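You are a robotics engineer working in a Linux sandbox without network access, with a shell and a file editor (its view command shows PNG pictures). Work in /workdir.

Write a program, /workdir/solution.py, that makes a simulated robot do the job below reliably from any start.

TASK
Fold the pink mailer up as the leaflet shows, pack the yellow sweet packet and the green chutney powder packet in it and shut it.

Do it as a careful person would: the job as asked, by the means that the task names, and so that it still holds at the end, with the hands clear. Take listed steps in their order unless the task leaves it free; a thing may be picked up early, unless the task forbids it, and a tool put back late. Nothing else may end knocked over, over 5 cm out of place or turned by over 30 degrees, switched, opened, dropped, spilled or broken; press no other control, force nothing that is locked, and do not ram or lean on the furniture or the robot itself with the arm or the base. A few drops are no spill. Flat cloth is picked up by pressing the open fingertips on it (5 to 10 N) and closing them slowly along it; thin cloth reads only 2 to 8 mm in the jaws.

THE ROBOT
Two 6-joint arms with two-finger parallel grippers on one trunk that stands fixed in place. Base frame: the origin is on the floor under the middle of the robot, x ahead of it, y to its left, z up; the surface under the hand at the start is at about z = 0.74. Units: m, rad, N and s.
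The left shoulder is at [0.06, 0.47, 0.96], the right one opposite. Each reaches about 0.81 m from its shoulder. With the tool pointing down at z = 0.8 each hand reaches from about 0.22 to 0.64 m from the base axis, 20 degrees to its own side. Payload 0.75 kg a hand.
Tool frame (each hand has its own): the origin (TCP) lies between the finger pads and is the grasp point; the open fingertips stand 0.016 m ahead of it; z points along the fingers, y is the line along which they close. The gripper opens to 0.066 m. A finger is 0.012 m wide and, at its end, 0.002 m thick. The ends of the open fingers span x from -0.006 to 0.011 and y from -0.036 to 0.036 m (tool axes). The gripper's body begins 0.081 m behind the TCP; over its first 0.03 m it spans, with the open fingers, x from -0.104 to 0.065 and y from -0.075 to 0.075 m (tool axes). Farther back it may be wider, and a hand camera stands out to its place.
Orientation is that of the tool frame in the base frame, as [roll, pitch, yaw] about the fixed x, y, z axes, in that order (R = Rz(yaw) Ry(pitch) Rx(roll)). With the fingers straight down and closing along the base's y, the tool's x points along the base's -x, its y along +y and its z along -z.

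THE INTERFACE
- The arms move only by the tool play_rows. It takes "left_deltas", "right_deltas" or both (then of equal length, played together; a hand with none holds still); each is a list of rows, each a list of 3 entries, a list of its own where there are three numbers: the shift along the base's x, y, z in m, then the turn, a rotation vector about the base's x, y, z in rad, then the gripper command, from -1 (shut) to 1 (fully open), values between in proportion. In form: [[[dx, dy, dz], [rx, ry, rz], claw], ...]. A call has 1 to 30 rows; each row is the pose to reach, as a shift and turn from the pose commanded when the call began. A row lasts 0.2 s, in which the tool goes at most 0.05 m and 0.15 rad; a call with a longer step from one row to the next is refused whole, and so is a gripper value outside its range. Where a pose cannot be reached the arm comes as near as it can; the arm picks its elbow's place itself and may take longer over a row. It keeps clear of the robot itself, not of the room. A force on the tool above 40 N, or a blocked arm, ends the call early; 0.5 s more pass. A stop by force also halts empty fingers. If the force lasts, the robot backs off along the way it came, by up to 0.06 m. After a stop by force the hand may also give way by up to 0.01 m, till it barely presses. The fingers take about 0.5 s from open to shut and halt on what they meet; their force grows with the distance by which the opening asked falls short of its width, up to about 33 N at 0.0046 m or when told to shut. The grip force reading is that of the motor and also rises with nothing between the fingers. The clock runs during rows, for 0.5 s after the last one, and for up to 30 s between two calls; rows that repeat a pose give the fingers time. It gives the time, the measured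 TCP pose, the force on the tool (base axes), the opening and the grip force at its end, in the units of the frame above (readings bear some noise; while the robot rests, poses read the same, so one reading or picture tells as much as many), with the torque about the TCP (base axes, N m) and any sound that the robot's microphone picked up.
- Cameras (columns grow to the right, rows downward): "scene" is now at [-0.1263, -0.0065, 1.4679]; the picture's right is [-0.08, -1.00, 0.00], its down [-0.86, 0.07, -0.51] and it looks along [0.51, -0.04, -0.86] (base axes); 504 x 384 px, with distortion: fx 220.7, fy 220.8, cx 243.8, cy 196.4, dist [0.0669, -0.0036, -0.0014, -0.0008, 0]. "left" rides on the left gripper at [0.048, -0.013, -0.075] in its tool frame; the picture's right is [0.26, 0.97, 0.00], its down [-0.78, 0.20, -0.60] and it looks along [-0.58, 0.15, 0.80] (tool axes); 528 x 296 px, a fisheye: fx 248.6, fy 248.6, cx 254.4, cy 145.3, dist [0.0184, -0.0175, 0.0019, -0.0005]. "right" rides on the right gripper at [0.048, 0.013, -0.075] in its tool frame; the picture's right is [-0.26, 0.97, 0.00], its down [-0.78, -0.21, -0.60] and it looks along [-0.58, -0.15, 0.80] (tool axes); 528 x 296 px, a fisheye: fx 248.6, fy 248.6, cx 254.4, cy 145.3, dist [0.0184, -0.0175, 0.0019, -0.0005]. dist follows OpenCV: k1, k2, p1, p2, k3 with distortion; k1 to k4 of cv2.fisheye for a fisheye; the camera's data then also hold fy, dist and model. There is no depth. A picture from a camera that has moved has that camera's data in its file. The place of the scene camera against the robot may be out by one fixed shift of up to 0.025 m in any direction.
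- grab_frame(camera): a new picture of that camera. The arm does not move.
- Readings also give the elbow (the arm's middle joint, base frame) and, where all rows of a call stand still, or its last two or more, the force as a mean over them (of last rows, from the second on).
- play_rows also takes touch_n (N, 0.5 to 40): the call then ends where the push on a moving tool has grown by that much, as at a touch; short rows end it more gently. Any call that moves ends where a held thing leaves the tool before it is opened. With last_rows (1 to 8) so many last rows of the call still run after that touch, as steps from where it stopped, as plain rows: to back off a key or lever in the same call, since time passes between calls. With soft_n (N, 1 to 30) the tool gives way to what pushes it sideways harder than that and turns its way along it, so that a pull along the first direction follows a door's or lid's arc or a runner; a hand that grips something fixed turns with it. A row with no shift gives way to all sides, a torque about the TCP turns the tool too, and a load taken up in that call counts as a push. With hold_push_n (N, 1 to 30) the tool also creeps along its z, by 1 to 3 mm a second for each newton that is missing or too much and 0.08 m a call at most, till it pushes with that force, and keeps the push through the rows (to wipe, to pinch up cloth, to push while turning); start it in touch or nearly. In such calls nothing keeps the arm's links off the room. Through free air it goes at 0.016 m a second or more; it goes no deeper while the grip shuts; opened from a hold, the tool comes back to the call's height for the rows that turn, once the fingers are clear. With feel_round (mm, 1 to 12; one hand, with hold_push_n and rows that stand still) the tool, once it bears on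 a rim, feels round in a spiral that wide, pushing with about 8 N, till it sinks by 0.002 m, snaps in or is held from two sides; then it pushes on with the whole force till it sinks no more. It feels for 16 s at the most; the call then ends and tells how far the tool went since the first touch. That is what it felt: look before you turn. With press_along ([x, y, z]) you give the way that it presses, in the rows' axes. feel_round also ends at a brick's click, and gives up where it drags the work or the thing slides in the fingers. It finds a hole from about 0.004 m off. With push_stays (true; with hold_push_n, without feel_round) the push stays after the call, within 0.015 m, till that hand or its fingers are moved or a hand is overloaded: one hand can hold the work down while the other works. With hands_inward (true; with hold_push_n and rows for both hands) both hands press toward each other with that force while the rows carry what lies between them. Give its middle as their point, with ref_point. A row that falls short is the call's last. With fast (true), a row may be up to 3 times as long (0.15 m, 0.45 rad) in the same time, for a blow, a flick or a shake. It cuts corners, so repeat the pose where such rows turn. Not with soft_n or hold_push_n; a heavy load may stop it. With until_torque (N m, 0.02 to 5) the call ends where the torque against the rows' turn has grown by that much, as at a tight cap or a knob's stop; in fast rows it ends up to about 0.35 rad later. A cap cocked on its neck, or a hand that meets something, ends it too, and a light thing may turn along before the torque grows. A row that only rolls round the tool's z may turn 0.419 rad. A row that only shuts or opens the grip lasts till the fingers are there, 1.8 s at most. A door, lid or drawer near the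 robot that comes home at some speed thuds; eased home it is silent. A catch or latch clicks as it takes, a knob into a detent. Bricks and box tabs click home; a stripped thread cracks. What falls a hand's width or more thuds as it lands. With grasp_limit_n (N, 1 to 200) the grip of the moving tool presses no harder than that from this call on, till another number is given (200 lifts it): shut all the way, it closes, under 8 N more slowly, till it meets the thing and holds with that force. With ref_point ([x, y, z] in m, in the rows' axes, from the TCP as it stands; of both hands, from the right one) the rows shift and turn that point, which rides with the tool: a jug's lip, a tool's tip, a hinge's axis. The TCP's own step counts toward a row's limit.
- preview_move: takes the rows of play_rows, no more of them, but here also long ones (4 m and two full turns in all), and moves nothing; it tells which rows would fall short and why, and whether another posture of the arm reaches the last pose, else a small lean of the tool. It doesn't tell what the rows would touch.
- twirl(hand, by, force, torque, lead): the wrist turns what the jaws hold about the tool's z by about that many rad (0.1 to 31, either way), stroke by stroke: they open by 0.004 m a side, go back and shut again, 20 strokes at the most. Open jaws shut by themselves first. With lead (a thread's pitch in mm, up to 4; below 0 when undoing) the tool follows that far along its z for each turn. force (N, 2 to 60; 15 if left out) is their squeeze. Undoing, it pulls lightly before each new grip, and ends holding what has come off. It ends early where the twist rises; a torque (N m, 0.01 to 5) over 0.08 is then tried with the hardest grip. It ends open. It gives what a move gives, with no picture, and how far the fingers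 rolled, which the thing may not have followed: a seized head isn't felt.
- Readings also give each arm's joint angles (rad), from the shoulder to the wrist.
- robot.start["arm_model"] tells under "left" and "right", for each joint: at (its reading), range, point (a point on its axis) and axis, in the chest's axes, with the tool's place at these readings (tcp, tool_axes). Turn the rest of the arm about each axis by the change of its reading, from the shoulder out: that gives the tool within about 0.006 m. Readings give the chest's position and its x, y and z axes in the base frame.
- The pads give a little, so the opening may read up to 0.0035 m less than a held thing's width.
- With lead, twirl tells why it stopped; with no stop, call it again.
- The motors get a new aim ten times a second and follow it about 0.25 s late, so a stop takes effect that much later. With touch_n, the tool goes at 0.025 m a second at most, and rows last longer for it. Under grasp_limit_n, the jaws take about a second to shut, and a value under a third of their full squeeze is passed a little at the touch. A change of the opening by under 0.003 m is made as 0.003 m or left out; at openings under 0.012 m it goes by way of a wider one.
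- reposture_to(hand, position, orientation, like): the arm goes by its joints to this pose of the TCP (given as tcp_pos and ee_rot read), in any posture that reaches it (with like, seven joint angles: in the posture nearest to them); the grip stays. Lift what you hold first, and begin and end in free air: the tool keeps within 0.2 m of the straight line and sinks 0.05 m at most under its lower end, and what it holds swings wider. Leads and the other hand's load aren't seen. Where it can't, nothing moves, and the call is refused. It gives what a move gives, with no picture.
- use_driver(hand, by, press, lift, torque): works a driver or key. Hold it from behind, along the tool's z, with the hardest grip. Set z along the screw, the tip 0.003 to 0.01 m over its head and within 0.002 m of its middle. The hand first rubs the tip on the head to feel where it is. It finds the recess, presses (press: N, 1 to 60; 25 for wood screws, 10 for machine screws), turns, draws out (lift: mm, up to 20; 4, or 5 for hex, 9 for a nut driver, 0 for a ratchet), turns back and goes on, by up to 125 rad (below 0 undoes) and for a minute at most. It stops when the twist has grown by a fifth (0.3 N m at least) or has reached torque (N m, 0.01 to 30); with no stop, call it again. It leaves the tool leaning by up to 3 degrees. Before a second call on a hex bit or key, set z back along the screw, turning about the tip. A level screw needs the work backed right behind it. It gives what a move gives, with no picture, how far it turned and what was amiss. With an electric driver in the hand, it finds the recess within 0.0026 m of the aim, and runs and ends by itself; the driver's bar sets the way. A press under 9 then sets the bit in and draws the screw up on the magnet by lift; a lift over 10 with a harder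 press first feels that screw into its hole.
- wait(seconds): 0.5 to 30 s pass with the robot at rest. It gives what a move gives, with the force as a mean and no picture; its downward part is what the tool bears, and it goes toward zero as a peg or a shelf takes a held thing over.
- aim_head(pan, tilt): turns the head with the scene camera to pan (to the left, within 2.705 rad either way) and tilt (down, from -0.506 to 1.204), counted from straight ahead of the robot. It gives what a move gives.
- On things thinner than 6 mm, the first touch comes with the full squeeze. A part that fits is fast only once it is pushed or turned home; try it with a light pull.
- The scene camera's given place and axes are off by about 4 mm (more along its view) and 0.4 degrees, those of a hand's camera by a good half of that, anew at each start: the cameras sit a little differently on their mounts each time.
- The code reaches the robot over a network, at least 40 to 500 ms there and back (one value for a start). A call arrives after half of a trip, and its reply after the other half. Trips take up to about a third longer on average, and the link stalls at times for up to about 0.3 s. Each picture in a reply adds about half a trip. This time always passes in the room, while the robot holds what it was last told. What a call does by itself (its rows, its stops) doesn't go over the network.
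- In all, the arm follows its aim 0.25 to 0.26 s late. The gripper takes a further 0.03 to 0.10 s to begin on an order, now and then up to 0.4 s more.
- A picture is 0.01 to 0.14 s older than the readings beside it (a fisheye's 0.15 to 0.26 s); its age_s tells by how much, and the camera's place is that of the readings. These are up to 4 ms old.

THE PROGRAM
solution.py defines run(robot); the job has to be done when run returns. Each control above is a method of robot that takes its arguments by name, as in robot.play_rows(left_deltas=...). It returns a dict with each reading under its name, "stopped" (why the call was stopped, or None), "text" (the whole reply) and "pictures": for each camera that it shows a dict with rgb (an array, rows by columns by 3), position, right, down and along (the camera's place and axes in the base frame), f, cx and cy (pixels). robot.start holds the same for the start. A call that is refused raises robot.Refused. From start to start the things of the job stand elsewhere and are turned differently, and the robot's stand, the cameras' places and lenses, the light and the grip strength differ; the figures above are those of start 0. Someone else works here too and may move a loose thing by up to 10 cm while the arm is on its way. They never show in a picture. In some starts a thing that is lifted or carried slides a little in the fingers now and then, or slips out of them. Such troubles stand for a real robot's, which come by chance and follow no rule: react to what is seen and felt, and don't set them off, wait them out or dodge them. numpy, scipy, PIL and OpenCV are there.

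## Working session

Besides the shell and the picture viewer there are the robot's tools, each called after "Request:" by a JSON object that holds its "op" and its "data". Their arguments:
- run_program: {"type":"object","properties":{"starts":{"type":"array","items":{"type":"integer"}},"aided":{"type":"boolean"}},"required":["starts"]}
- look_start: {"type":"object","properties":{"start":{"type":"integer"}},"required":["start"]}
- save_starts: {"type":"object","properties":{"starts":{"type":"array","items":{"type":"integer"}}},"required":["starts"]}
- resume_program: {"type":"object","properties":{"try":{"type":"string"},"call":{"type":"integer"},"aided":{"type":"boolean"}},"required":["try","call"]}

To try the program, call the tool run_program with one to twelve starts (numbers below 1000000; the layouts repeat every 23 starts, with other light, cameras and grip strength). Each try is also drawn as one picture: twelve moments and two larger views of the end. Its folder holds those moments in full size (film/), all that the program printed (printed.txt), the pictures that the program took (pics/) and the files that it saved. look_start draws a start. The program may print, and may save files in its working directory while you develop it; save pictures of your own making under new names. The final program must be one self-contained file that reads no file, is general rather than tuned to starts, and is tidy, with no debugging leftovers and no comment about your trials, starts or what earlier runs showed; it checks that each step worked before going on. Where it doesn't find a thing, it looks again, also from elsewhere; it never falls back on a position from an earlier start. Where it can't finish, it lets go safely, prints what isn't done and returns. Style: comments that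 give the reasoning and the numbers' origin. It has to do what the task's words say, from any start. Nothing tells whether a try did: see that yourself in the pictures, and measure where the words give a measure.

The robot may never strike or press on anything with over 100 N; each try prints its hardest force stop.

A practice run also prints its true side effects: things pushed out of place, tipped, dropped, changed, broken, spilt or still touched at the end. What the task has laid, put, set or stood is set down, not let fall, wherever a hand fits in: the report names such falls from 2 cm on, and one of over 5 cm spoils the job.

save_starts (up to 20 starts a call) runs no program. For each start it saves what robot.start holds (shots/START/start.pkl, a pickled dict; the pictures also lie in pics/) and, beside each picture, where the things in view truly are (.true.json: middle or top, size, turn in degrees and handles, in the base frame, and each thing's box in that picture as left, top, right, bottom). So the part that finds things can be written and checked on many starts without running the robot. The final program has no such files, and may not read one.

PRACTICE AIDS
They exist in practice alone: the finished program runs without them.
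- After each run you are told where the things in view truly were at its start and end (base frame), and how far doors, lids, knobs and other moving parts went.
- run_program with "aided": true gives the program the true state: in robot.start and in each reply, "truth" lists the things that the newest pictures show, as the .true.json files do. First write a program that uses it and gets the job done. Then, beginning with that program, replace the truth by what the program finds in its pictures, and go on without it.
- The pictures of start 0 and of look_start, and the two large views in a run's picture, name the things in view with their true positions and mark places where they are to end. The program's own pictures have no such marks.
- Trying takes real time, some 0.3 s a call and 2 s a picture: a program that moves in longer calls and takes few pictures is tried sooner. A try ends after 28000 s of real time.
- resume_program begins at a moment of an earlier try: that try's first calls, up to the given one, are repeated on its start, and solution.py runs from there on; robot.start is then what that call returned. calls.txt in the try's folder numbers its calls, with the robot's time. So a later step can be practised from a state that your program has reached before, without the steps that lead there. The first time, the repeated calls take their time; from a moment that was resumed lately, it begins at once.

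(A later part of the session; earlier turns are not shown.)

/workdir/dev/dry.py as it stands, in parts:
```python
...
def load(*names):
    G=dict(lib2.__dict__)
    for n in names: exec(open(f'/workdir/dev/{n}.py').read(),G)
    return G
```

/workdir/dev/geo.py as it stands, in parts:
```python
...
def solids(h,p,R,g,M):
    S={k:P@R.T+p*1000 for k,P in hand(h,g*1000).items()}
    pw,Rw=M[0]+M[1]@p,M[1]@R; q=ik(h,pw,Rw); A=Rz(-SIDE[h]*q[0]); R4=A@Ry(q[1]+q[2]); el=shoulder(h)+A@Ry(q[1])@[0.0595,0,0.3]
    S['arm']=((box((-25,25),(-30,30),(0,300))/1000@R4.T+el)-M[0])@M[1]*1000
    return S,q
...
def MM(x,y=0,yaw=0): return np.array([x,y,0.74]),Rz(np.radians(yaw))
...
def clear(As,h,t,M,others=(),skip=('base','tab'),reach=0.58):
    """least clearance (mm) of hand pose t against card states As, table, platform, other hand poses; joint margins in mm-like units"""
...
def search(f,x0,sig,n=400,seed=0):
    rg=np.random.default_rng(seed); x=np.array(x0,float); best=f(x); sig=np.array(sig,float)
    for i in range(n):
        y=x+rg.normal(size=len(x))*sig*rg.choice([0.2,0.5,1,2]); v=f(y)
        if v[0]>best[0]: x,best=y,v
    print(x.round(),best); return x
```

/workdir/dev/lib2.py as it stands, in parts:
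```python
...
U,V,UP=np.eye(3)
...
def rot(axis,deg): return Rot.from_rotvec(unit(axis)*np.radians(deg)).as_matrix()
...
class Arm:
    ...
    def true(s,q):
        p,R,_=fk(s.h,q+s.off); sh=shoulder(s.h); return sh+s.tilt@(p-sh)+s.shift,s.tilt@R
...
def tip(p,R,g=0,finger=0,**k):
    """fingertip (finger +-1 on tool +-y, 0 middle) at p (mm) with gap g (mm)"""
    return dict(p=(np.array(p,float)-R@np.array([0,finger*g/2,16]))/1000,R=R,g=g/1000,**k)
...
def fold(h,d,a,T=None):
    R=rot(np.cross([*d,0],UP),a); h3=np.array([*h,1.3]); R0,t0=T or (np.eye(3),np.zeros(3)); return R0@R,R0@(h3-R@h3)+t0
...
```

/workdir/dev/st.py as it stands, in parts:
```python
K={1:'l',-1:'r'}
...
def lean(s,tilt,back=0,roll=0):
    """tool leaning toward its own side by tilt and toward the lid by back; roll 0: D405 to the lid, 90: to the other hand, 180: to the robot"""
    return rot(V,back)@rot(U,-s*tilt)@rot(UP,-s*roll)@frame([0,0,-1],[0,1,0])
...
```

```bash
cd /workdir; cat dev/st.py dev/s1.py dev/s2.py dev/e8.py dev/r.py
```

```text
K={1:'l',-1:'r'}
def one(b,s,path,**k): return b.go(**{HAND[s]:path},**k)
def both(b,f,**k): return b.go(**{HAND[s]:f(s) for s in (1,-1)},**k)
def lean(s,tilt,back=0,roll=0):
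    """tool leaning toward its own side by tilt and toward the lid by back; roll 0: D405 to the lid, 90: to the other hand, 180: to the robot"""
    return rot(V,back)@rot(U,-s*tilt)@rot(UP,-s*roll)@frame([0,0,-1],[0,1,0])
def fly(b,**t): return b.go(**t,joint=True,v=0.04,w=0.13,hold=0)
def fly1(b,s,t): return fly(b,**{HAND[s]:t})
def press(b,s,at,R,f=20):
    one(b,s,[tip([*at,14],R)],hold=0); one(b,s,[tip([*at,2],R),dict(f=[0,0,-f])],v=0.005)
def unpress(b,s,up=30):
    p,R=b.aim(HAND[s]); one(b,s,[dict(f=[0,0,0]),dict(p=p+[0,0,up/1000])],hold=0)
def finger_at(b,s,finger):
    p,R=b.at(HAND[s]); return 1000*p+R@[0,finger*b.r[HAND[s]+'_grip_width']*500,16]
def scoop(b,s,hinge,out,L,tool,finger,name,angles,N=4.5,P=20):
    """tool(angle) gives the orientation"""
    hinge=np.array(hinge,float); out=np.array(out,float); edge=hinge+L*out; h=HAND[s]; R=tool(0); side=np.cross(UP,out)
    def st():
        if DRY: return ''
        p=finger_at(b,s,finger)-hinge; c,y=b.truepose(); d=b.M[1].T@(np.r_[c,0.74]-b.M[0])*1000
        return f"(r{np.hypot(p@out,p[2]):.1f},a{np.degrees(np.arctan2(p[2],p@out)):.1f},s{p@side:.1f}) d{d[0]:.0f},{d[1]:.0f} w{b.T[name]['now']:.1f} |"
    one(b,s,[tip(edge+5*out+14*UP,R,66,finger)],hold=0)
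    for w in (-3,-6):
        one(b,s,[tip(edge+5*out+w*UP,R,66,finger)],v=0.004); at=finger_at(b,s,finger) if not DRY else edge+5*out
        if at[2]>w+1 or DRY: break
    o=st(); g=66-2*((at-edge)@out+1.5)/abs(R[:,1]@out)
    b.go(**{h:tip(edge-1.5*out+(at[2]-1.5)*UP,R,g,finger,f=-N*out,n=4),HAND[-s]:dict(f=N*out-P*UP)},hold=2); o+=st()
    for T in angles:
        b.go(**{h:[tip(polar(hinge,out,L-1.5,t),tool(t),g,finger,f=polar([0,0,0],out,-N,t)+polar([0,0,0],out,2,t+90),n=2,A={ab(name):t}) for t in T],
            HAND[-s]:[dict(f=N*cs(t)[0]*out-P*UP) for t in T]},v=0.004); o+=st()
    print(name,o); b.show('scooped',[h]); b.pic(h)
    b.go(**{h:tip(polar(hinge,out,L+3,T[-1]-8),tool(T[-1]),g,finger,f=0*out,n=3,A={ab(name):T[-1]/2}),HAND[-s]:dict(f=-P*UP)},hold=1); b.ang()
    return g
def ab(n): return ''.join(w[0] for w in n.split())
WORD={1:'left ',-1:'right '}
def polar(hinge,out,r,a):
    c,n=cs(a); return np.array(hinge,float)+r*(c*np.array(out,float)+n*UP)
def fork(s,theta,r,v,pitch=0,lead=0,tool=None,g=66,gap=0,**kw):
    """lower fingertip behind the back wall/lid (at theta), r from its hinge"""
    c,n=cs(pitch); R=rot(U,s*lead)@frame([-n,-s*c,0],[0,0,-s])
    p=fold((56.5,0),(1,0),theta); return tip(p[0]@[56.5+r,s*v,-gap]+p[1],fold((56.5,0),(1,0),theta if tool is None else tool)[0]@R,g,s,A={'bw':theta},**kw)
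def lift_lid(b,s):
    h=HAND[s]; k=K[s]; out=s*V; F=(0,s*0.033,0.016)
    RH=lean(-s,25,-10,170)
    fly(b,**{HAND[-s]:tip([170,-s*45,70],RH),h:tip([180,s*140,70],lean(s,15),66,s)})
    press(b,-s,[170,-s*45],RH)
    scoop(b,s,[180,s*79.5,0],out,53.3,lambda t:lean(s,15),s,WORD[s]+'lid wing',((5,12),(20,),(27,),(34,)))
    RH=lean(-s,15,0,160)
    b.go(**{h:[tip([178,s*145,25],lean(s,35),66,s),tip([178,s*145,8],lean(s,61),66,s)],HAND[-s]:[dict(f=[0,0,0],p=b.aim(HAND[-s])[0]+[0,0,0.025]),tip([-15,-s*20,30],RH)]},hold=0)
    press(b,-s,[-15,-s*20],RH); b.show('held'); b.ang()
    one(b,s,[fork(s,0,121,140,0,29,gap=-1.2),fork(s,0,121,112,0,29,gap=-1.2)],v=0.008); b.show('under',[h],F); b.ang(); b.pic(h)
    one(b,s,[fork(s,8,121,105,0,24),fork(s,16,119,92,0,17),fork(s,24,114,75,5,12)],v=0.008); b.show('24',[h],F); b.pic(h); b.ang()
    one(b,s,[fork(s,36,104,62,12,10),fork(s,55,92,62,18,10)],v=0.012); b.show('55',[h],F); b.ang()
    one(b,s,[fork(s,72,88,66,22,10),fork(s,88,88,66,22,10)],v=0.012); b.show('88',[h],F); b.ang(); b.pic(h)
    b.wait(4)
    one(b,s,[fork(s,70,88,66,22,10),fork(s,52,88,66,20,10),fork(s,36,100,68,18,10),fork(s,36,125,165,18,10)],v=0.02); b.A['bw']=45; b.A[k+'lw']=12; b.show('rest',[h],F); b.ang()
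    unpress(b,-s,50)
def home(s,roll=90): return tip([-40,s*210,130],lean(s,15,0,roll))
def drag(b,x,y,yaw=0):
    R={s:lean(s,15,0,70) for s in (1,-1)}
    fly(b,**{HAND[s]:tip([0,s*125,60],R[s]) for s in (1,-1)})
    both(b,lambda s:tip([0,s*125,14],R[s]),hold=0)
    both(b,lambda s:[tip([0,s*125,2],R[s]),dict(f=[0,0,-4])],v=0.005); b.show('drag')
    b.M=np.array([x,y,0.74]),Rz(yaw)
    both(b,lambda s:tip([0,s*125,2],R[s]),v=0.01); b.show('dragged'); b.ang()
    for s in (1,-1): a=b.arm[HAND[s]]; a.goal=a.q.copy()
    both(b,lambda s:[dict(f=[0,0,0]),dict(p=b.aim(HAND[s])[0]+[0,0,0.04])])
def front_wall(b,s):
    h=HAND[s]; k=K[s]; RH=lean(-s,37,3,-150); v=s*38; H=np.array([-56.5,v,1.3]); finger=s; F=(0,s*0.033,0.016)
    fly(b,**{HAND[-s]:tip([-42,-s*12,60],RH),h:tip([-82,s*143,70],lean(s,15),66,s)})
    press(b,-s,[-42,-s*12],RH)
    scoop(b,s,[-82,s*87.4,0],s*V,50.1,lambda t:lean(s,15),s,WORD[s]+'front ear',((5,12),(20,),(27,),(34,)),N=4)
    def under(t,v,lead,r=40,**k): return tip(polar([-56.5,s*v,1.3],-U,r,t)-6*cs(t)[1]*U,rot(UP,s*min(t,15))@rot(V,t/3)@lean(s,90-lead),66,s,A={'fw':t},**k)
    one(b,s,[tip([-96,s*148,25],lean(s,35),66,s),tip([-96,s*148,8],lean(s,61),66,s),under(0,144,29)],hold=0)
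    one(b,s,[under(0,94,29)],v=0.008); b.show('under',[h],F); b.ang()
    one(b,s,[under(8,92,27,f=3*UP),under(20,88,23,f=3.5*UP),under(42,84,19,f=3.5*UP+1.5*U)],v=0.006); b.show('36',[h],F); b.ang(); b.pic(h); b.wait(2)
    one(b,s,[under(20,88,23,f=0*UP),under(10,94,27),under(6,150,28)|dict(A={'fw':15,k+'fe':12})],v=0.015,hold=0); b.ang()
    tool=lean(s,0,-8,-90)
    b.go(**{h:[tip([-96,s*160,70],lean(s,30),66,s)],HAND[-s]:[dict(f=[0,0,0],p=b.aim(HAND[-s])[0]+[0,0,0.025]),tip([25,-s*18,28],RH)]},hold=0)
    press(b,-s,[25,-s*18],RH)
    fly1(b,s,tip([-126,v,50],tool,50,finger))
    def at(t,side,g,r=62,deep=0,**k): return tip(polar(H,-U,r,t)+polar([0,0,0],-U,1.3,t-90)-deep*UP,lean(s,side,-8,-90),g,finger,A={'fw':t},**k)
    one(b,s,[tip([-124,v,3],tool,50,finger)],hold=0); b.show('again',[h],(0,finger*0.025,0.016)); b.ang()
    one(b,s,[at(14,0,50,63,12,f=2*U),at(30,0,50,62,12,f=2*U+2*UP)],v=0.005);  b.show('28',[h],(0,finger*0.025,0.016)); b.ang()
    one(b,s,[at(45,5,46,61,12,f=2.5*U+1.5*UP),at(60,12,40,60,12),at(75,20,34,60,11,f=3*U)],v=0.008); b.show('75',[h],(0,finger*0.017,0.016)); b.ang()
    one(b,s,[at(90,22,28,51),at(105,22,24,51),at(120,22,22,51,f=3*U-2*UP)],v=0.008); b.show('120',[h],(0,finger*0.011,0.016)); b.ang()
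    one(b,s,[at(130,22,22,51),at(138,22,22,51,f=[2.5,0,-3])],v=0.005); b.show('138',[h],(0,finger*0.011,0.016)); b.ang(); b.pic(h)
    b.wait(11); b.ang()
    one(b,s,[at(120,22,22,51,f=[0,0,0]),at(100,22,28,51),at(80,22,40,53),at(72,22,46,56)|dict(A={'fw':82}),at(72,22,46,56,-40)|dict(A={})],v=0.012); b.show('front done'); b.ang()
    unpress(b,-s,75)
def back_wall(b,s):
    h=HAND[s]; F=(0,s*0.027,0.016); RH=lean(-s,45,-10,70)
    fly(b,**{HAND[-s]:tip([0,-s*160,90],RH),h:tip([-30,s*190,110],lean(s,30,0,0),66)})
    fly(b,**{HAND[-s]:tip([0,-s*125,40],RH),h:fork(s,28,110,175,18,10,g=54)|dict(A={})})
    press(b,-s,[-12,-s*125],RH)
    one(b,s,[fork(s,28,88,66,18,10,g=54)|dict(A={}),fork(s,45,76,68,20,8,g=54),fork(s,65,60,70,24,4,g=54),fork(s,90,56,72,25,0,g=54)],v=0.012); b.show('90',[h],F); b.ang()
    for T in ((105,120),(130,),(138,)):
        one(b,s,[fork(s,t,56,72,25,0,95,g=54,**(dict(f=polar([0,0,0],U,2,t+90)))) for t in T],v=0.006); b.show(f'{T[-1]}',HANDS,F); b.ang()
    b.pic(h); b.wait(11); b.ang()
    one(b,s,[fork(s,t,56,72,25,0,min(t,95),g=54,f=[0,0,0]) for t in (120,100,80,70)]+[fork(s,70,90,165,25,0,g=54)|dict(A={'bw':82})],v=0.015); b.pic(h); b.show('back wall done'); b.ang()
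    unpress(b,-s,50)
def run(robot):
    b=Bot(robot); cal3(b); b.mailer()
    for s in (1,-1): b.sync(HAND[s],*b.world(np.array([0,s*0.16,0.2]),lean(s,10)))
    lift_lid(b,1)
    if b.T['back wall']['now']<20: return
    b.mailer(); drag(b,0.39,0); b.pic('scene'); b.ang(); b.mailer(); b.show('dragged'); front_wall(b,1)
def run(robot):
    b=restore(robot,'025_start3',33); front_wall(b,-1); b.pic('scene'); b.mailer(); b.show('front')
    if b.T['front wall']['now']>60: back_wall(b,1)
```

```bash
cd /workdir; cat dev/geo.py dev/dry.py dev/p2.py dev/sheet.py
```

```text
import numpy as np, cv2
from scipy.spatial import ConvexHull
from lib2 import *
def rect(u0,u1,v0,v1): return [(u0,v0),(u1,v0),(u1,v1),(u0,v1)]
PAN={'base':(None,None,None,rect(-56.5,56.5,-90.8,90.8)),
 'fw':('base',(-56.5,0),(-1,0),rect(-118.5,-56.5,-87.4,87.4)),'bw':('base',(56.5,0),(1,0),rect(56.5,119.7,-87.4,87.4)),
 'l':('bw',(119.7,0),(1,0),rect(119.7,229,-79.5,79.5)),'tf':('l',(229,0),(1,0),[(229,-75),(267,-74.5),(279,-69),(285.5,-57),(285.5,57),(279,69),(267,74.5),(229,75)])}
for k,s in (('l',1),('r',-1)):
    m=lambda P:[(u,v*s) for u,v in P]
    PAN[k+'fe']=('fw',(0,87.4*s),(0,s),m([(-59.5,87.4),(-117.5,87.4),(-117.5,112),(-102.5,137.5),(-61,137.5)]))
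    PAN[k+'be']=('bw',(0,87.4*s),(0,s),m([(59.5,87.4),(117.5,87.4),(117,112),(102,137.5),(61,137.5)]))
    PAN[k+'ow']=('base',(0,90.8*s),(0,s),m(rect(-58,58,90.8,153.8))); PAN[k+'wt']=(k+'ow',(0,153.8*s),(0,s),m(rect(-56,56,153.8,160.6)))
    PAN[k+'iw']=(k+'wt',(0,160.6*s),(0,s),m([(-53.8,160.6),(53.8,160.6),(52.3,220.3),(39,223),(-39,223),(-52.3,220.3)]))
    PAN[k+'lw']=('l',(0,79.5*s),(0,s),m([(121.5,79.5),(127,98),(137,112),(150,123.5),(167,131),(185,133.5),(203,132.5),(222,79.5)]))
def card(A):
    T={}; out={}
    for k,(par,h,d,P) in PAN.items():
        if par is None: T[k]=(np.eye(3),np.zeros(3))
        else:
            R=rot(np.cross([*d,0],UP),A.get(k,0)); h3=np.array([*h,1.3]); R0,t0=T[par]; T[k]=(R0@R,R0@(h3-R@h3)+t0)
        out[k]=np.c_[np.array(P),np.full(len(P),1.3)]@T[k][0].T+T[k][1]
    return out
def dense(P,step=4):
    c=P.mean(0); Q=[]
    for a,b in zip(P,np.roll(P,-1,0)):
        n=int(np.linalg.norm(b-a)/step*1.5)+1; e=a+(b-a)*np.arange(n)[:,None]/n; m=int(np.linalg.norm(e-c,axis=1).max()/step)+1
        Q.append((e[None]+(c-e)[None]*(np.arange(m)/m)[:,None,None]).reshape(-1,3))
    return np.vstack(Q)
def box(x,y,z): return np.array([[a,b,c] for a in x for b in y for c in z],float)
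def hand(h,g):
    H={}
    for s,n in ((1,'f+'),(-1,'f-')):
        H[n]=np.array([[x*sx+1,s*(g/2+y),z] for z,x,ys in ((16,6,(0,2)),(-25,20,(4,20)),(-45,29,(6,24)),(-55,26,(7,25)),(-81,22,(7,25))) for y in ys for sx in (1,-1)])
    H['rail']=box((-25,20),(-75,75),(-105,-81)); y=-13*SIDE[h]; H['cam']=box((20,64),(y-10,y+10),(-97,-74))
    H['mot']=box((-40,22),(-25,25),(-165,-105)); H['d405']=np.array([[x,y,z] for x,z in ((-104,-97),(-66,-112),(-114,-122),(-78,-139),(-40,-134),(-40,-118)) for y in (-24,24)],float)
    H['wr']=box((-35,35),(-35,35),(-228,-165)); return H
def solids(h,p,R,g,M):
    S={k:P@R.T+p*1000 for k,P in hand(h,g*1000).items()}
    pw,Rw=M[0]+M[1]@p,M[1]@R; q=ik(h,pw,Rw); A=Rz(-SIDE[h]*q[0]); R4=A@Ry(q[1]+q[2]); el=shoulder(h)+A@Ry(q[1])@[0.0595,0,0.3]
    S['arm']=((box((-25,25),(-30,30),(0,300))/1000@R4.T+el)-M[0])@M[1]*1000
    return S,q
def sd(P,Q):
    E=ConvexHull(P).equations; return (Q@E[:,:3].T+E[:,3]).max(1).min()
def edges(P):
    Q=[]
    for t in ConvexHull(P).simplices:
        for i in range(3): Q.append(P[t[i]]+(P[t[i-1]]-P[t[i]])*np.linspace(0,1,12)[:,None])
    return np.vstack(Q)
def check(A,poses,M,lim=8,tag=''):
    """poses: hand -> (p,R,g)"""
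    C={k:dense(P) for k,P in card(A).items()}; S={}; out=tag
    for h,(p,R,g) in poses.items():
        S[h],q=solids(h,p,R,g,M); d=np.linalg.norm(M[0]+M[1]@(p-0.1997*R[:,2])-shoulder(h))
        out+=f' | {h[0].upper()} d{d*1000:.0f} q{np.round(q,1).tolist()}'.replace(', ',',')
        for k,P in S[h].items():
            for n,Q in C.items():
                s=sd(P,Q)-1.3
                if s<lim: out+=f' {k}/{n}:{s:.0f}'
            if P[:,2].min()<lim: out+=f' {k}/tab:{P[:,2].min():.0f}'
            W=edges(P)/1000@M[1].T+M[0]; s=np.maximum(W[:,0]-0.18,W[:,2]-0.833).min()*1000
            if s<20 and k!='arm': out+=f' {k}/PLAT:{s:.0f}'
    if len(S)==2:
        best=min((min(sd(P,edges(Q)),sd(Q,edges(P))),k,n) for k,P in S['left'].items() for n,Q in S['right'].items()); out+=f' | LR {best[1]}/{best[2]}:{best[0]:.0f}'
    print(out)
def draw(A,poses,M,views=((180,30),(270,15)),size=330,sc=0.62,c0=(0,0,95),tag=''):
    F=[]
    def tri(P,col,n=3):
        if n==0 or np.linalg.norm(P-np.roll(P,1,0),axis=1).max()<25: F.append((P,col)); return
        m=(P+np.roll(P,-1,0))/2
        for t in ([P[0],m[0],m[2]],[P[1],m[1],m[0]],[P[2],m[2],m[1]],m): tri(np.array(t),col,n-1)
    for i,(k,P) in enumerate(card(A).items()):
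        for a,b in zip(P,np.roll(P,-1,0)): tri(np.array([a,b,P.mean(0)]),np.array([200,150,255])-[0,0,0] if i%2 else np.array([220,170,250]))
    for h,(p,R,g) in poses.items():
        for k,P in solids(h,p,R,g,M)[0].items():
            for t in ConvexHull(P).simplices: tri(P[t],np.array([230,150,90] if h=='left' else [110,200,110])*(0.7 if k in('cam','d405') else 1),2)
    P=np.array([f[0] for f in F]); col=np.array([f[1] for f in F]); n=np.cross(P[:,1]-P[:,0],P[:,2]-P[:,0]); n/=np.linalg.norm(n,axis=1)[:,None]+1e-9
    col=col*(0.5+0.5*abs(n@unit([0.5,0.3,0.8])))[:,None]; T=[]
    for az,el in views:
        az,el=np.radians([az,el]); e=np.array([np.cos(az)*np.cos(el),np.sin(az)*np.cos(el),np.sin(el)]); r=np.array([-np.sin(az),np.cos(az),0]); u=np.cross(e,r)
        im=np.full((size,size,3),255,np.uint8); X=np.stack([(P-c0)@r,-(P-c0)@u],2)*sc+size/2
        for i in np.argsort((P@e).mean(1)): cv2.fillConvexPoly(im,np.round(X[i]*8).astype(np.int32),col[i].tolist(),shift=3)
        cv2.putText(im,tag,(3,14),0,0.45,(0,0,0),1); T.append(im)
    return np.vstack(T)
def MM(x,y=0,yaw=0): return np.array([x,y,0.74]),Rz(np.radians(yaw))
def P3(t,g=0): return t['p'],t['R'],t.get('g',g)
_C={}
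def clear(As,h,t,M,others=(),skip=('base','tab'),reach=0.58):
    """least clearance (mm) of hand pose t against card states As, table, platform, other hand poses; joint margins in mm-like units"""
    p,R,g=P3(t); S,q=solids(h,p,R,g,M); out=[]
    key=repr(As)
    if key not in _C: _C[key]={k:np.vstack([dense(card(A)[k],6) for A in As]) for k in PAN}
    C=_C[key]
    for k,P in S.items():
        E=ConvexHull(P).equations; lo,hi=P.min(0)-40,P.max(0)+40
        for n,Q in C.items():
            if k[0]=='f' and n in skip: continue
            Q=Q[((Q>lo)&(Q<hi)).all(1)]
            if len(Q): out.append(((Q@E[:,:3].T+E[:,3]).max(1).min()-1.3,k+'/'+n))
        if not(k[0]=='f' and 'tab' in skip): out.append((P[:,2].min()-3,k+'/tab'))
        if k!='arm':
            W=np.vstack([P,(P[:,None]+P[None]).reshape(-1,3)/2])/1000@M[1].T+M[0]; out.append((np.maximum(W[:,0]-0.18,W[:,2]-0.833).min()*1000-5,k+'/PLAT'))
    for ho,to in others:
        So=solids(ho,*P3(to),M)[0]; Q=np.vstack([np.vstack([P,(P[:,None]+P[None]).reshape(-1,3)/2]) for P in So.values()])
        for k,P in S.items(): out.append((sd(P,Q)-15,k+'/OTHER'))
    d=np.linalg.norm(M[0]+M[1]@(p-0.1997*R[:,2])-shoulder(h))
    out+=[((reach-d)*1000+10,'reach'),((2.95-abs(q[5]))*50,'q7'),((q[4]-0.15)*70,'q6'),((3.0-abs(q[3]))*50,'q5')]
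    return min(out)
def search(f,x0,sig,n=400,seed=0):
    rg=np.random.default_rng(seed); x=np.array(x0,float); best=f(x); sig=np.array(sig,float)
    for i in range(n):
        y=x+rg.normal(size=len(x))*sig*rg.choice([0.2,0.5,1,2]); v=f(y)
        if v[0]>best[0]: x,best=y,v
    print(x.round(),best); return x
import sys,re; sys.path.insert(0,'/workdir/dev')
import lib2, geo, numpy as np, cv2
from lib2 import *
class Fake:
    def __init__(s):
        s.start=pickle.load(open('/workdir/shots/3/start.pkl','rb'))
class DryBot(Bot):
    def take(s,r):
        if r: Bot.take(s,r)
    def sync(s,h,p,R): a=s.arm[h]; a.q=a.goal=ik(h,p,R); a.cmd=(p,R)
    def send(s,orders,**opt):
        for h,L in orders.items(): a=s.arm[h]; a.q=a.goal.copy(); a.grip=L[-1][1]; s.rows+=len(L)/len(orders)
        return True
    def pic(s,c): pass
    def wait(s,t): pass
    def ang(s): pass
    def mailer(s): pass
    def settle(s,*a,**k): pass
    def show(s,tag='',*a,**k):
        if s.on: print('--',tag); IM.append(geo.draw(s.A,s.last,s.M,tag=tag,views=s.views))
IM=[]
def hook(b,ts,gs,quiet=False):
    for t in ts: b.A.update(t.get('A',{}))
    b.last={h:(*b.aim(h),gs.get(h,b.arm[h].grip)) for h in HANDS}
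    if not b.on: return
    import io,contextlib; o=io.StringIO()
    with contextlib.redirect_stdout(o): geo.check(b.A,b.last,b.M,lim=b.lim)
    parts=o.getvalue().strip().split('|'); out=''
    for p in parts[1:]:
        p=p.strip()
        if p.startswith('LR'): out+=' '+p if int(p.split(':')[1])<25 else ''; continue
        h='left' if p[0]=='L' else 'right'; w=[x for x in p.split()[3:] if not (x[0]=='f' and int(x.split(':')[1])>=-3 and 'PLAT' not in x)]
        q=b.arm[h].goal; odd=h in gs and (int(p.split()[1][1:])>575 or q[4]<0.4 or q[4]>2.1 or abs(q[5])>2.9 or abs(q[3])>2.9)
        if odd or w: out+=f' {p[0]}{(b.aim(h)[0]*1000).round().astype(int)}'.replace('  ',' ')+(f' {p.split()[1]} q5={q[3]:.1f} q6={q[4]:.1f} q7={q[5]:.1f}' if odd else '')+' '+' '.join(w)
    if out: print('~' if quiet else '',out)
lib2.DRY=hook
def bot(x=0.39,y=0,yaw=0,A={},lim=6):
    b=DryBot(Fake()); b.M=geo.MM(x,y,yaw); b.A=dict(A); b.on=True; b.lim=lim; b.rows=0; b.views=((180,30),(270,15)); return b
def save(cols=5):
    T=IM+[IM[0]*0]*(-len(IM)%cols); cv2.imwrite('/workdir/v/a.png',np.vstack([np.hstack(T[i:i+cols]) for i in range(0,len(T),cols)]))
def load(*names):
    G=dict(lib2.__dict__)
    for n in names: exec(open(f'/workdir/dev/{n}.py').read(),G)
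    return G
from dry import *
G=load('st','s1','s2'); b=bot(0.385,A={'bw':42,'llw':10}); 
for s in (1,-1): b.sync(HAND[s],*b.world(np.array([0,s*0.125,0.056]),G['lean'](s,15,0,70)))
G['front_wall'](b,-1); G['back_wall'](b,1); save(6)
import sys,glob,cv2,numpy as np,os,re
# sheet.py RUN [cols] [scale] [from] [to] [cams]
a=sys.argv; run=sorted(glob.glob(f'/workdir/runs/{a[1]}*'))[-1] if a[1]!='last' else sorted(glob.glob('/workdir/runs/*'),key=os.path.getmtime)[-1]
cols=int(a[2]) if len(a)>2 else 3; sc=float(a[3]) if len(a)>3 else 1
lo=int(a[4]) if len(a)>4 else 1; hi=int(a[5]) if len(a)>5 else 9999; cams=a[6] if len(a)>6 else 'lrs'
T=[]
for f in sorted(glob.glob(run+'/pics/*.png')):
    n=os.path.basename(f)[:-4]; k=int(n.split('_')[0])
    if not lo<=k<=hi or n.split('_')[1][0] not in cams: continue
    im=cv2.imread(f)
    if 'scene' in n:
        import json; j=json.load(open(f[:-4]+'.json')); X=np.array([0.38,0,0.8])-j['position']
        z=X@j['along']; u=int(j['cx']+j['f']*(X@j['right'])/z); v=int(j['cy']+j['f']*(X@j['down'])/z)
        im=cv2.resize(cv2.getRectSubPix(im,(198,111),(u,v)),(528,296),interpolation=cv2.INTER_CUBIC)
    else: im=im[::-1,::-1]
    im=(255*(im/255.)**0.75).astype(np.uint8)
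    im=cv2.resize(im,None,fx=sc,fy=sc,interpolation=cv2.INTER_AREA if sc<1 else cv2.INTER_CUBIC)
    cv2.putText(im,n,(5,18),0,0.55,(0,255,255),2); T.append(im)
while len(T)%cols: T.append(T[0]*0)
cv2.imwrite('/workdir/v/s.png',np.vstack([np.hstack(T[i:i+cols]) for i in range(0,len(T),cols)])); print(run,len(T))
```

```bash
cd /workdir; ls runs/030_start3 runs/030_start3/film; tail -5 runs/030_start3/calls.txt; cat dev/vis0.py dev/an5.py dev/p3.py; python3 - <<'E'
import json
j=json.load(open('/workdir/shots/3/pics/000_scene.true.json'))
print(json.dumps(j)[:3500])
E
```

```text
runs/030_start3:
calls.txt
film
film.png
log.pkl
pics
printed.txt
solution.py
states.pkl

runs/030_start3/film:
00_58s.png
01_58s.png
02_70s.png
03_75s.png
04_91s.png
05_96s.png
06_111s.png
07_124s.png
08_137s.png
09_145s.png
10_166s.png
11_172s.png
76 154.3 s grab_frame
77 165.9 s wait
78 169.9 s play_rows
79 169.9 s grab_frame
80 171.9 s play_rows
from lib import *
import pickle
from scipy.optimize import least_squares
from scipy import ndimage as ndi
def project(pic,Xc):
    x=Xc[:,0]; y=Xc[:,1]; z=Xc[:,2]; k=pic['dist']
    if pic['model']=='fisheye':
        r=np.hypot(x,y)+1e-12; t=np.arctan2(r,z); t2=t*t
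        s=t*(1+t2*(k[0]+t2*(k[1]+t2*(k[2]+t2*k[3]))))/r; a,b=x*s,y*s
    else:
        a,b=x/z,y/z; r2=a*a+b*b; s=1+r2*(k[0]+r2*(k[1]+r2*k[4]))
        a,b=a*s+2*k[2]*a*b+k[3]*(r2+2*a*a),b*s+k[2]*(r2+2*b*b)+2*k[3]*a*b
    return np.c_[pic['cx']+pic['f']*a,pic['cy']+pic['fy']*b]
def campose(pic):
    C=np.column_stack([pic['right'],pic['down'],pic['along']]); return np.array(pic['position']),Rot.from_matrix(C).as_matrix()
def rectify(pic,c,C,w=0.0026,res=0.0005):
    U,V=np.meshgrid(np.arange(0.30,-0.135,-res),np.arange(0.24,-0.24,-res),indexing='ij')
    X=np.c_[U.ravel(),V.ravel(),np.full(U.size,w)]
    uv=project(pic,(X-c)@C).astype(np.float32)
    return cv2.remap(pic['rgb'],uv[:,0].reshape(U.shape),uv[:,1].reshape(U.shape),cv2.INTER_LINEAR)
HALF=np.array([[-118.5,14],[-118.5,87],[-117.5,112],[-102.5,137.5],[-61,137.5],[np.nan]*2,[-58,140],[-58,152],[np.nan]*2,[-53.8,162],[-52.3,220.3],[np.nan]*2,[-17,220.3],[17,220.3],[np.nan]*2,[52.3,220.3],[53.8,162],[np.nan]*2,[58,152],[58,140],[np.nan]*2,[61,137.5],[102,137.5],[116.5,112],[np.nan]*2,[127,98],[137,112],[150,123.5],[167,131],[185,133.5],[203,132.5],[220,86],[np.nan]*2,[233,75],[267,74.5],[279,69],[285,57],[285.5,0]])/1000
def samples(H,step=0.004):
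    P=[];N=[]
    for sg in (1,-1):
        for a,b in zip(H[:-1],H[1:]):
            if np.isnan(a[0]+b[0]): continue
            L=np.linalg.norm(b-a); n=max(1,int(L/step)); t=(np.arange(n)+0.5)/n; d=(b-a)/L
            P.append((a+t[:,None]*(b-a))*[1,sg]); N.append(np.tile(np.array([-d[1],d[0]])*[1,sg],(n,1)))
    return np.vstack(P),np.vstack(N)
def feat(pic):
    im=cv2.GaussianBlur(pic['rgb'].astype(np.float32),(0,0),0.7)
    return (im[...,2]-im[...,1])/(im.sum(2)+30)*3,im.mean(2),(im[...,0]-im[...,1])/(im.sum(2)+30)*3
def fitpose(pic,c,C,H,ranges=(25,15,8,4,3)):
    P,N=samples(H); X=np.c_[P,np.full(len(P),0.0018)]; X2=X+np.c_[N,np.zeros(len(N))]*0.001
    F,G,A=feat(pic); dark=ndi.binary_dilation(G<0.45*np.percentile(G,80),iterations=3)
    for rg in ranges:
        uv=project(pic,(X-c)@C); t=project(pic,(X+np.c_[-N[:,1],N[:,0],0*N[:,0]]*0.001-c)@C)-uv
        n=np.c_[-t[:,1],t[:,0]]; n/=np.linalg.norm(n,axis=1)[:,None]; n*=np.sign(((project(pic,(X2-c)@C)-uv)*n).sum(1))[:,None]
        s=np.arange(-rg-2,rg+2.01,0.5); Q=uv[:,None]+s[None,:,None]*n[:,None]
        g=ndi.map_coordinates(F,[Q[...,1],Q[...,0]],order=1,cval=np.nan); dk=ndi.map_coordinates(dark.astype(np.uint8),[Q[...,1],Q[...,0]],order=0,cval=1)
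        d=np.nan_to_num(g[:,:-4]-g[:,4:])*(1-dk[:,2:-2]); k=d[:,1:-1].argmax(1)+1; i=np.arange(len(k))
        ok=(d[i,k]>0.12)&(dk[i,k+2]==0)&(((X-c)@C)[:,2]>0.02)
        sub=0.5*(d[i,k-1]-d[i,k+1])/np.minimum(d[i,k-1]-2*d[i,k]+d[i,k+1],-1e-6)
        E=uv+(s[k+2]+0.5*np.clip(sub,-1,1))[:,None]*n
        def res(x): return ((project(pic,(X[ok]-c-x[:3])@(Rot.from_rotvec(x[3:]).as_matrix()@C))-E[ok])*n[ok]).sum(1)
        r=least_squares(lambda x:np.r_[res(x),x[:3]/0.02,x[3:]/0.1],np.zeros(6),loss='soft_l1',f_scale=max(0.5,rg/8)); x=r.x
        c=c+x[:3]; C=Rot.from_rotvec(x[3:]).as_matrix()@C
    e=r.fun[:-6]; cov=np.linalg.inv(r.jac.T@r.jac)
    return c,C,ok.sum(),np.median(abs(e)),cov
from vis0 import *
from an1 import fk
from an2 import grav
O=pickle.load(open('fits.pkl','rb'))
def model(h,o,x,opt):
    q=o['q']; dq=x[:6].copy()
    if 'flex' in opt: dq+=np.r_[0,x[12],x[13],x[14],x[14],0]*o['G'][:,0]
    if 'back' in opt: dq+=x[15:21]*np.sign(o['mv'])
    p,R,_=fk(h,q+dq)
    if 'base' in opt:
        sh=np.array([0.06,0.47*SIDE[h],0.96]); B=Rot.from_rotvec(np.r_[x[24:26],0]).as_matrix(); p=sh+B@(p-sh)+x[21:24]; R=B@R
    if 'harm' in opt: pass
    c=p+R@(o['mc']+x[6:9]); C=R@Rot.from_rotvec(x[9:12]).as_matrix()@o['mC']
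    return c,C,p
for st in (3,16):
  for h in HANDS:
    S=[o for o in O if o['st']==st and o['h']==h]
    for o in S:
        r=o['l']['r']; p=np.array(r[h+'_tcp_pos']); R=Rot.from_euler('xyz',r[h+'_ee_rot']).as_matrix()
        c0,C0=campose(o['l']['pic']); o['mc']=R.T@(c0-p); o['mC']=R.T@C0; o['q']=np.array(r[h+'_joint angles'])[[0,1,3,4,5,6]]; o['G']=grav(h,o['q'])
        o['mv']=o['q']-np.array(o['prev']['r'].get(h+'_joint angles',np.zeros(7)))[[0,1,3,4,5,6]]
        o['W']=np.linalg.cholesky(np.linalg.inv(o['cov']*1.5**2+np.diag([0.0005**2]*3+[0.002**2]*3))).T
    for opt in ('','flex','flex back','flex base'):
        def raw(x):
            E=[]
            for o in S:
                c,C,p=model(h,o,x,opt); Rm=o['M'][1]
                E.append(np.r_[Rm.T@(c-o['c']),Rm.T@Rot.from_matrix(C@o['C'].T).as_rotvec()])
            return np.array(E)
        sig=np.r_[[0.1]*6,[0.003]*3,[0.005]*3,[0.1]*3,[0.01]*6,[0.02]*3,[0.05]*2]
        r=least_squares(lambda x:np.r_[np.concatenate([o['W']@e for o,e in zip(S,raw(x))]),x/sig],np.zeros(26),loss='soft_l1')
        E=raw(r.x); tip=np.array([e[:3]+np.cross(e[3:],o['M'][1].T@o['C']@[0,0,0.09]) for e,o in zip(E,S)])
        print(st,h,opt.ljust(10),'cost %.0f'%r.cost,'tip mm',(tip.std(0)*1000).round(1),'deg',np.degrees(E[:,3:].std(0)).round(2),*[(r.x[a:b]*1000).round().astype(int) for a,b in ((0,6),(6,12),(12,15),(15,21),(21,26))])
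from dry import *
from geo import clear,search,MM
G=load('st','s1','s2'); lean=G['lean']; polar=G['polar']; M=MM(0.385); s=1
As=[{'bw':b,'llw':10,'fw':t} for t in (0,60,100,120,139) for b in (36,50)]
H=np.array([-56.5,32,1.3])
def at(t,side,g,r=62,deep=0,**k): return tip(polar(H,-U,r,t)+polar([0,0,0],-U,1.3,t-90)-deep*UP,lean(s,side,-8,-90),g,1,**k)
O=[('left',t) for t in (at(0,0,55),at(30,0,55),at(60,0,55),at(90,25,28,51),at(138,28,22,51))]
def f(x): return clear(As,'right',tip([x[0],-15,2.6],lean(-1,*x[1:])),M,O,skip=('base','tab')) if x[0]<45 else (-99,'')
search(f,[32,38,8,70],[5,5,5,20],120)
search(f,[32,38,8,-90],[5,5,5,20],120)
{"time_s": 0.0, "things": [{"name": "pink mailer", "centre": [0.334, -0.015, 0.741], "size": [0.181, 0.113, 0.003], "yaw": -90.0, "tilt": 0, "foot_top_z": [0.74, 0.743], "box": [256, 166, 308, 202]}, {"name": "yellow sweet packet", "centre": [0.421, 0.314, 0.751], "size": [0.095, 0.052, 0.022], "yaw": 158.0, "tilt": 0, "foot_top_z": [0.74, 0.762], "box": [196, 135, 222, 158]}, {"name": "pink mailer inside", "top": [0.338, -0.015, 0.743], "size": [0.137, 0.086], "yaw": -90.0}, {"name": "green chutney powder packet", "centre": [0.551, -0.204, 0.749], "size": [0.085, 0.048, 0.018], "yaw": -39.0, "tilt": 0, "foot_top_z": [0.74, 0.758], "box": [326, 140, 351, 160]}, {"name": "pink mailer left wall top", "centre": [0.334, 0.143, 0.741], "moves": "turns", "axis": [1.0, 0.0, 0.0], "pivot": [0.334, 0.139, 0.741], "now": 0.0, "shut_open": [90.0, 0.0], "box": [238, 163, 248, 185]}, {"name": "pink mailer left inner wall", "centre": [0.334, 0.177, 0.741], "handles": [[0.334, 0.2, 0.741]], "moves": "turns", "axis": [1.0, 0.0, 0.0], "pivot": [0.334, 0.146, 0.741], "now": 0.0, "shut_open": [90.0, 0.0], "box": [223, 160, 246, 185]}, {"name": "pink mailer left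 back ear", "centre": [0.421, 0.098, 0.741], "handles": [[0.417, 0.117, 0.741]], "moves": "turns", "axis": [1.0, 0.0, 0.0], "pivot": [0.423, 0.073, 0.741], "now": 0.0, "shut_open": [90.0, 0.0], "box": [252, 154, 267, 166]}, {"name": "pink mailer left outer wall", "centre": [0.334, 0.108, 0.741], "moves": "turns", "axis": [1.0, 0.0, 0.0], "pivot": [0.334, 0.076, 0.741], "now": -0.0, "shut_open": [90.0, 0.0], "box": [240, 163, 263, 190]}, {"name": "pink mailer left lid wing", "centre": [0.509, 0.088, 0.741], "handles": [[0.521, 0.111, 0.741]], "moves": "turns", "axis": [1.0, 0.0, 0.0], "pivot": [0.507, 0.065, 0.741], "now": 0.0, "shut_open": [90.0, 0.0], "box": [259, 136, 275, 155]}, {"name": "pink mailer left front ear", "centre": [0.248, 0.098, 0.741], "handles": [[0.252, 0.117, 0.741]], "moves": "turns", "axis": [1.0, 0.0, 0.0], "pivot": [0.246, 0.073, 0.741], "now": -0.0, "shut_open": [90.0, 0.0], "box": [241, 188, 256, 203]}, {"name": "pink mailer back wall", "centre": [0.423, -0.015, 0.741], "moves": "turns", "axis": [0.0, -1.0, 0.0], "pivot": [0.391, -0.015, 0.741], "now": -0.0, "shut_open": [90.0, 0.0], "box": [263, 154, 310, 177]}, {"name": "pink mailer lid", "centre": [0.509, -0.015, 0.741], "moves": "turns", "axis": [0.0, -1.0, 0.0], "pivot": [0.454, -0.015, 0.741], "now": -0.0, "shut_open": [90.0, 0.0], "box": [270, 135, 312, 163]}, {"name": "pink mailer front wall", "centre": [0.247, -0.015, 0.741], "moves": "turns", "axis": [0.0, 1.0, 0.0], "pivot": [0.278, -0.015, 0.741], "now": 0.0, "shut_open": [90.0, 0.0], "box": [253, 190, 303, 214]}, {"name": "pink mailer tuck flap", "centre": [0.592, -0.015, 0.741], "handles": [[0.612, -0.015, 0.741]], "moves": "turns", "axis": [0.0, -1.0, 0.0], "pivot": [0.563, -0.015, 0.741], "now": -0.0, "shut_open": [90.0, 0.0], "box":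 [276, 127, 312, 143]}, {"name": "pink mailer right back ear", "centre": [0.421, -0.127, 0.741], "handles": [[0.417, -0.147, 0.741]], "moves": "turns", "axis": [-1.0, 0.0, 0.0], "pivot": [0.423, -0.102, 0.741], "now": 0.0, "shut_open": [90.0, 0.0], "box": [308, 165, 323, 179]}, {"name": "pink mailer right outer wall", "centre": [0.334, -0.137, 0.741], "moves": "turns", "axis": [-1.0, 0.0, 0.0], "pivot": [0.334, -0.105, 0.741], "now": -0.0, "shut_open": [90.0, 0.0], "box": [304, 177, 325, 207]}]}
```

```bash
cd /workdir; ls start0 start0/pics; python3 - <<'E'
import cv2,numpy as np
a=cv2.imread('/workdir/runs/030_start3/film/11_172s.png'); print(a.shape)
b=cv2.imread('/workdir/runs/030_start3/film.png'); print(b.shape)
E
ls v
```

```text
start0:
pics

start0/pics:
000_left.json
000_left.png
000_right.json
000_right.png
000_scene.json
000_scene.png
(400, 640, 3)
(1000, 1280, 3)
a.png
b.png
c.png
s.png
```

View /workdir/runs/030_start3/film.png

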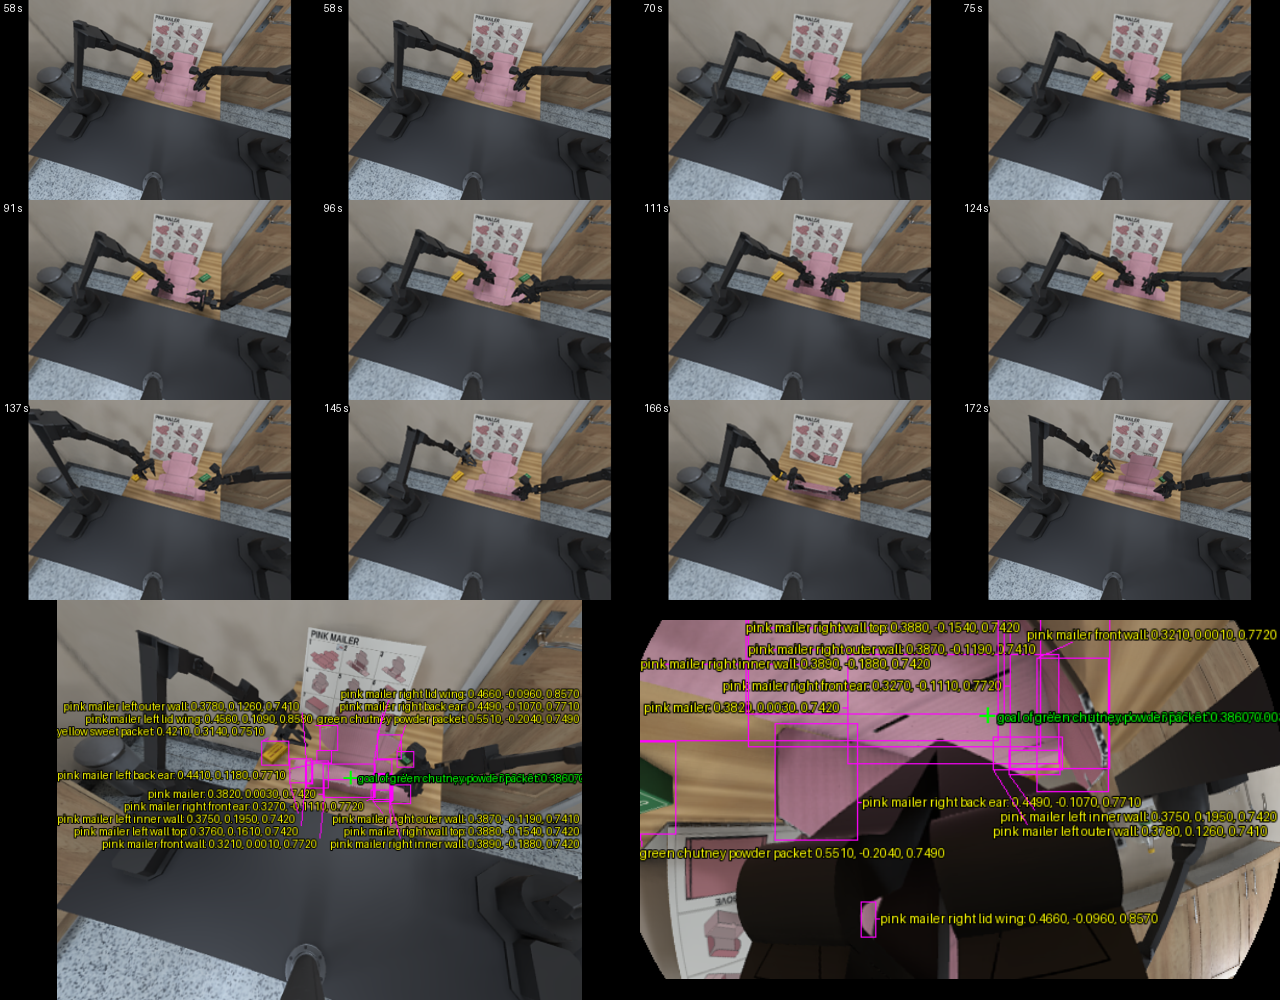

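```bash
cd /workdir; cut -c1-220 runs/030_start3/printed.txt | tail -42
```

```text
right front ear (r56.3,a-0.8,s-2.6) d0,0 w0.0 |(r51.4,a-1.3,s-2.8) d0,0 w-0.0 |(r50.7,a7.2,s-2.8) d0,0 w8.2 |(r50.8,a14.7,s-2.9) d0,0 w15.5 |(r50.7,a20.9,s-2.9) d0,0 w21.5 |(r50.8,a29.8,s-2.7) d0,0 w30.2 |
[44] scooped R [ -84.8 -106.3 31.7] e[-2.8 -2.8 -2. ] f[ -3 -11 3] g52
     M [ 0.38  -0.002] d(0,0,0.0)  bw=37 llw=10? l=1? rfe=10
[48] under R [-96.5 -94.7 0.6] e[-0.1 -0.8 -0.7] f[-1 -2 2] g66
     M [ 0.38  -0.002] d(0,0,0.0)  bw=37 llw=10? l=1? rfe=22
[49] 36 R [-88.1 -92.1 22.1] e[ 2.1 -8.1 -6. ] f[-5 -8 -3] g66
     M [ 0.38  -0.002] d(0,0,0.0)  bw=37 fw=28 llw=10? l=1? rfe=42
     M [ 0.381 -0.002] d(1,0,0.0)  bw=37 fw=13 llw=10? l=1? rfe=21
[57] again R [-123.5 -37.5 3.7] e[0.5 0.4 0.7] f[0 0 1] g50
     M [0.376 0.003] d(-4,5,-0.6)  bw=37 fw=12 llw=10 rfe=21
[58] 28 R [-116.9 -37.5 17.2] e[-6.1 0.5 -2. ] f[-7 -1 -2] g51
     M [0.376 0.003] d(-4,5,-0.6)  bw=37 fw=26 llw=10 rfe=21
[59] 75 R [-67.4 -37.2 49.8] e[5.9 0.8 1.8] f[ 0 5 -2] g34
     M [0.381 0.003] d(1,5,1.1)  bw=37 fw=79 llw=10 rfe=21
[60] 120 R [-34. -35.3 52.4] e[-1.9 2.7 6.3] f[-12 -7 12] g24
     M [0.381 0.003] d(1,5,1.1) tilt 2 bw=37 fw=113 llw=10 low=2 rfe=20 row=-7 rwt=6
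[61] 138 R [-15.4 -41.5 37.1] e[ 4. -3.5 0.7] f[-5 -4 6] g23
     M [0.383 0.003] d(3,5,2.3)  bw=37 fw=136 lfe=-3 llw=10? rfe=-2 rwt=1
     M [0.383 0.003] d(3,5,2.3)  bw=37 fw=137 lfe=-4 llw=10? rfe=-4 rwt=1
[64] front done L [30.6 19.6 1.5] e[ 5.5 1.7 -0.5] f[-1 1 22] g0 R [-52. -38.6 99.1] e[ 0.2 -0.6 1.7] f[ 0 -1 -1] g46
     M [0.383 0.003] d(3,5,2.3)  bw=37 fw=81 lfe=-1 llw=10 rfe=3 rwt=1
[66] front L [25. 13.9 75.1] e[ 1.5 1.9 -2. ] f[ 0 -1 -2] g0 R [-55.7 -41.4 99.1] e[ 0.2 -0.6 1.7] f[ 2 0 -3] g46
[72] 90 L [65. 73.8 61.1] e[7.2 1.9 3.8] f[ 4 -2 -1] g54
     M [0.382 0.003] d(0,0,0.0)  bw=84 fw=81? lfe=-1 llw=10 rfe=3 rwt=1
[73] 120 L [32.4 72.8 53.1] e[2.7 0.8 2.6] f[ 5 0 -2] g54 R [ -28. -115.7 9.4] e[10.1 2.8 5.3] f[-1 0 31] g0
     M [0.382 0.003] d(0,0,0.0)  bw=84? fw=81? lfe=-1 llw=10 rfe=3 rwt=1
[74] 130 L [22.8 72.2 45.4] e[1.3 0.2 0.4] f[3 1 4] g54 R [ -27.9 -115.7 9.3] e[10.2 2.8 5.2] f[ 0 0 31] g0
     M [0.382 0.003] d(0,0,0.0)  bw=84? fw=81? lfe=-1 llw=9 rfe=3 rwt=1
[75] 138 L [20.7 72.2 44.1] e[4.9 0.2 4.3] f[4 0 6] g54 R [ -27.9 -115.7 9.3] e[10.2 2.8 5.2] f[ 0 0 31] g0
     M [0.382 0.003] d(0,0,0.0)  bw=84? fw=81? lbe=-1 lfe=-1 llw=6 rbe=-2 rfe=3 rwt=1
     M [0.382 0.003] d(0,0,0.0)  bw=84? fw=81? lbe=-3 lfe=-1 llw=5 rbe=-3 rfe=3 rwt=1
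[79] back wall done L [ 63.3 165.5 95.1] e[0.1 0.5 0.4] f[ 4 -1 -2] g54 R [ -1.9 -122.7 8.1] e[10.1 2.3 6.1] f[ 0 -1 30] g0
     M [0.382 0.003] d(0,0,0.0)  bw=84? fw=81 lbe=-1 lfe=-1? llw=7 rbe=-1 rfe=3 rwt=1
```

```bash
cd /workdir; cat > dev/s3.py <<'E'
def on_ear(s,e,wall,a,R,r=40,high=20,off=0,force=0):
    T=fold((0,s*87.4),(0,s),a,fold((e*56.5,0),(e,0),wall)); n=-T[0][:,2]
    p=T[0]@[e*(56.5+high),s*(87.4+r),0]+T[1]+n*(off+6*abs(n@R[:,0])+2*abs(n@R[:,1]))
    return tip(p,R,0,f=-force*n,A={K[s]+('fe' if e<0 else 'be'):a})
E
cat > dev/p4.py <<'E'
from dry import *
from geo import clear,search,MM
G=load('st','s1','s2','s3'); lean=G['lean']; on_ear=G['on_ear']; M=MM(0.382); s=1
import geo
H=[('right',tip([-10,-s*20,2.6],lean(-s,15,0,160)))]
for e in (-1,1):
  k='lfe' if e<0 else 'lbe'
  def f(x):
    out=[]
    for a in (0,45,90,139):
        R=rot(UP,-s*e*(x[2]+(x[3]-x[2])*a/139))@lean(s,x[0],0,x[1]); t=on_ear(s,e,81,a,R)
        A={'fw':81,'bw':80,'llw':8,k:a}|({'lfe':80} if e>0 else {})
        out.append(clear([A],'left',t,M,H,skip=(k,'low','base')))
        S=geo.solids('left',t['p'],t['R'],0,M)[0]; out.append((min(P[:,2].min() for n,P in S.items() if n[0]!='f')-22,'packet'))
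    return min(out)
  for roll in (0,90,150,-90): print(e,roll,end=' '); search(f,[45,roll,0,-20],[5,15,8,8],60)
E
cd dev; time python3 p4.py
```

```text
-1 0 [38. 90. 15.  3.] (np.float64(12.423790991769291), 'f-/fw')
-1 90 [40. 89. 10.  2.] (np.float64(12.800084221213524), 'f+/tab')
-1 150 [34. 92.  8.  0.] (np.float64(13.40110897142932), 'f-/tab')
-1 -90 [ 40. -41.  23. -12.] (np.float64(13.477996482822647), 'f+/fw')
1 0 [ 45.  -3.  -5. -10.] (np.float64(8.228637432598486), 'rail/llw')
1 90 [ 47.   5.   2. -12.] (np.float64(8.018108960195217), 'd405/llw')
1 150 [ 45. 215.   1. -25.] (np.float64(2.0410165527463393), 'cam/llw')
1 -90 [  43. -103.   -5.  -15.] (np.float64(4.641071608963284), 'f+/lfe')
real	0m14.425s
user	0m14.408s
sys	0m0.108s
```

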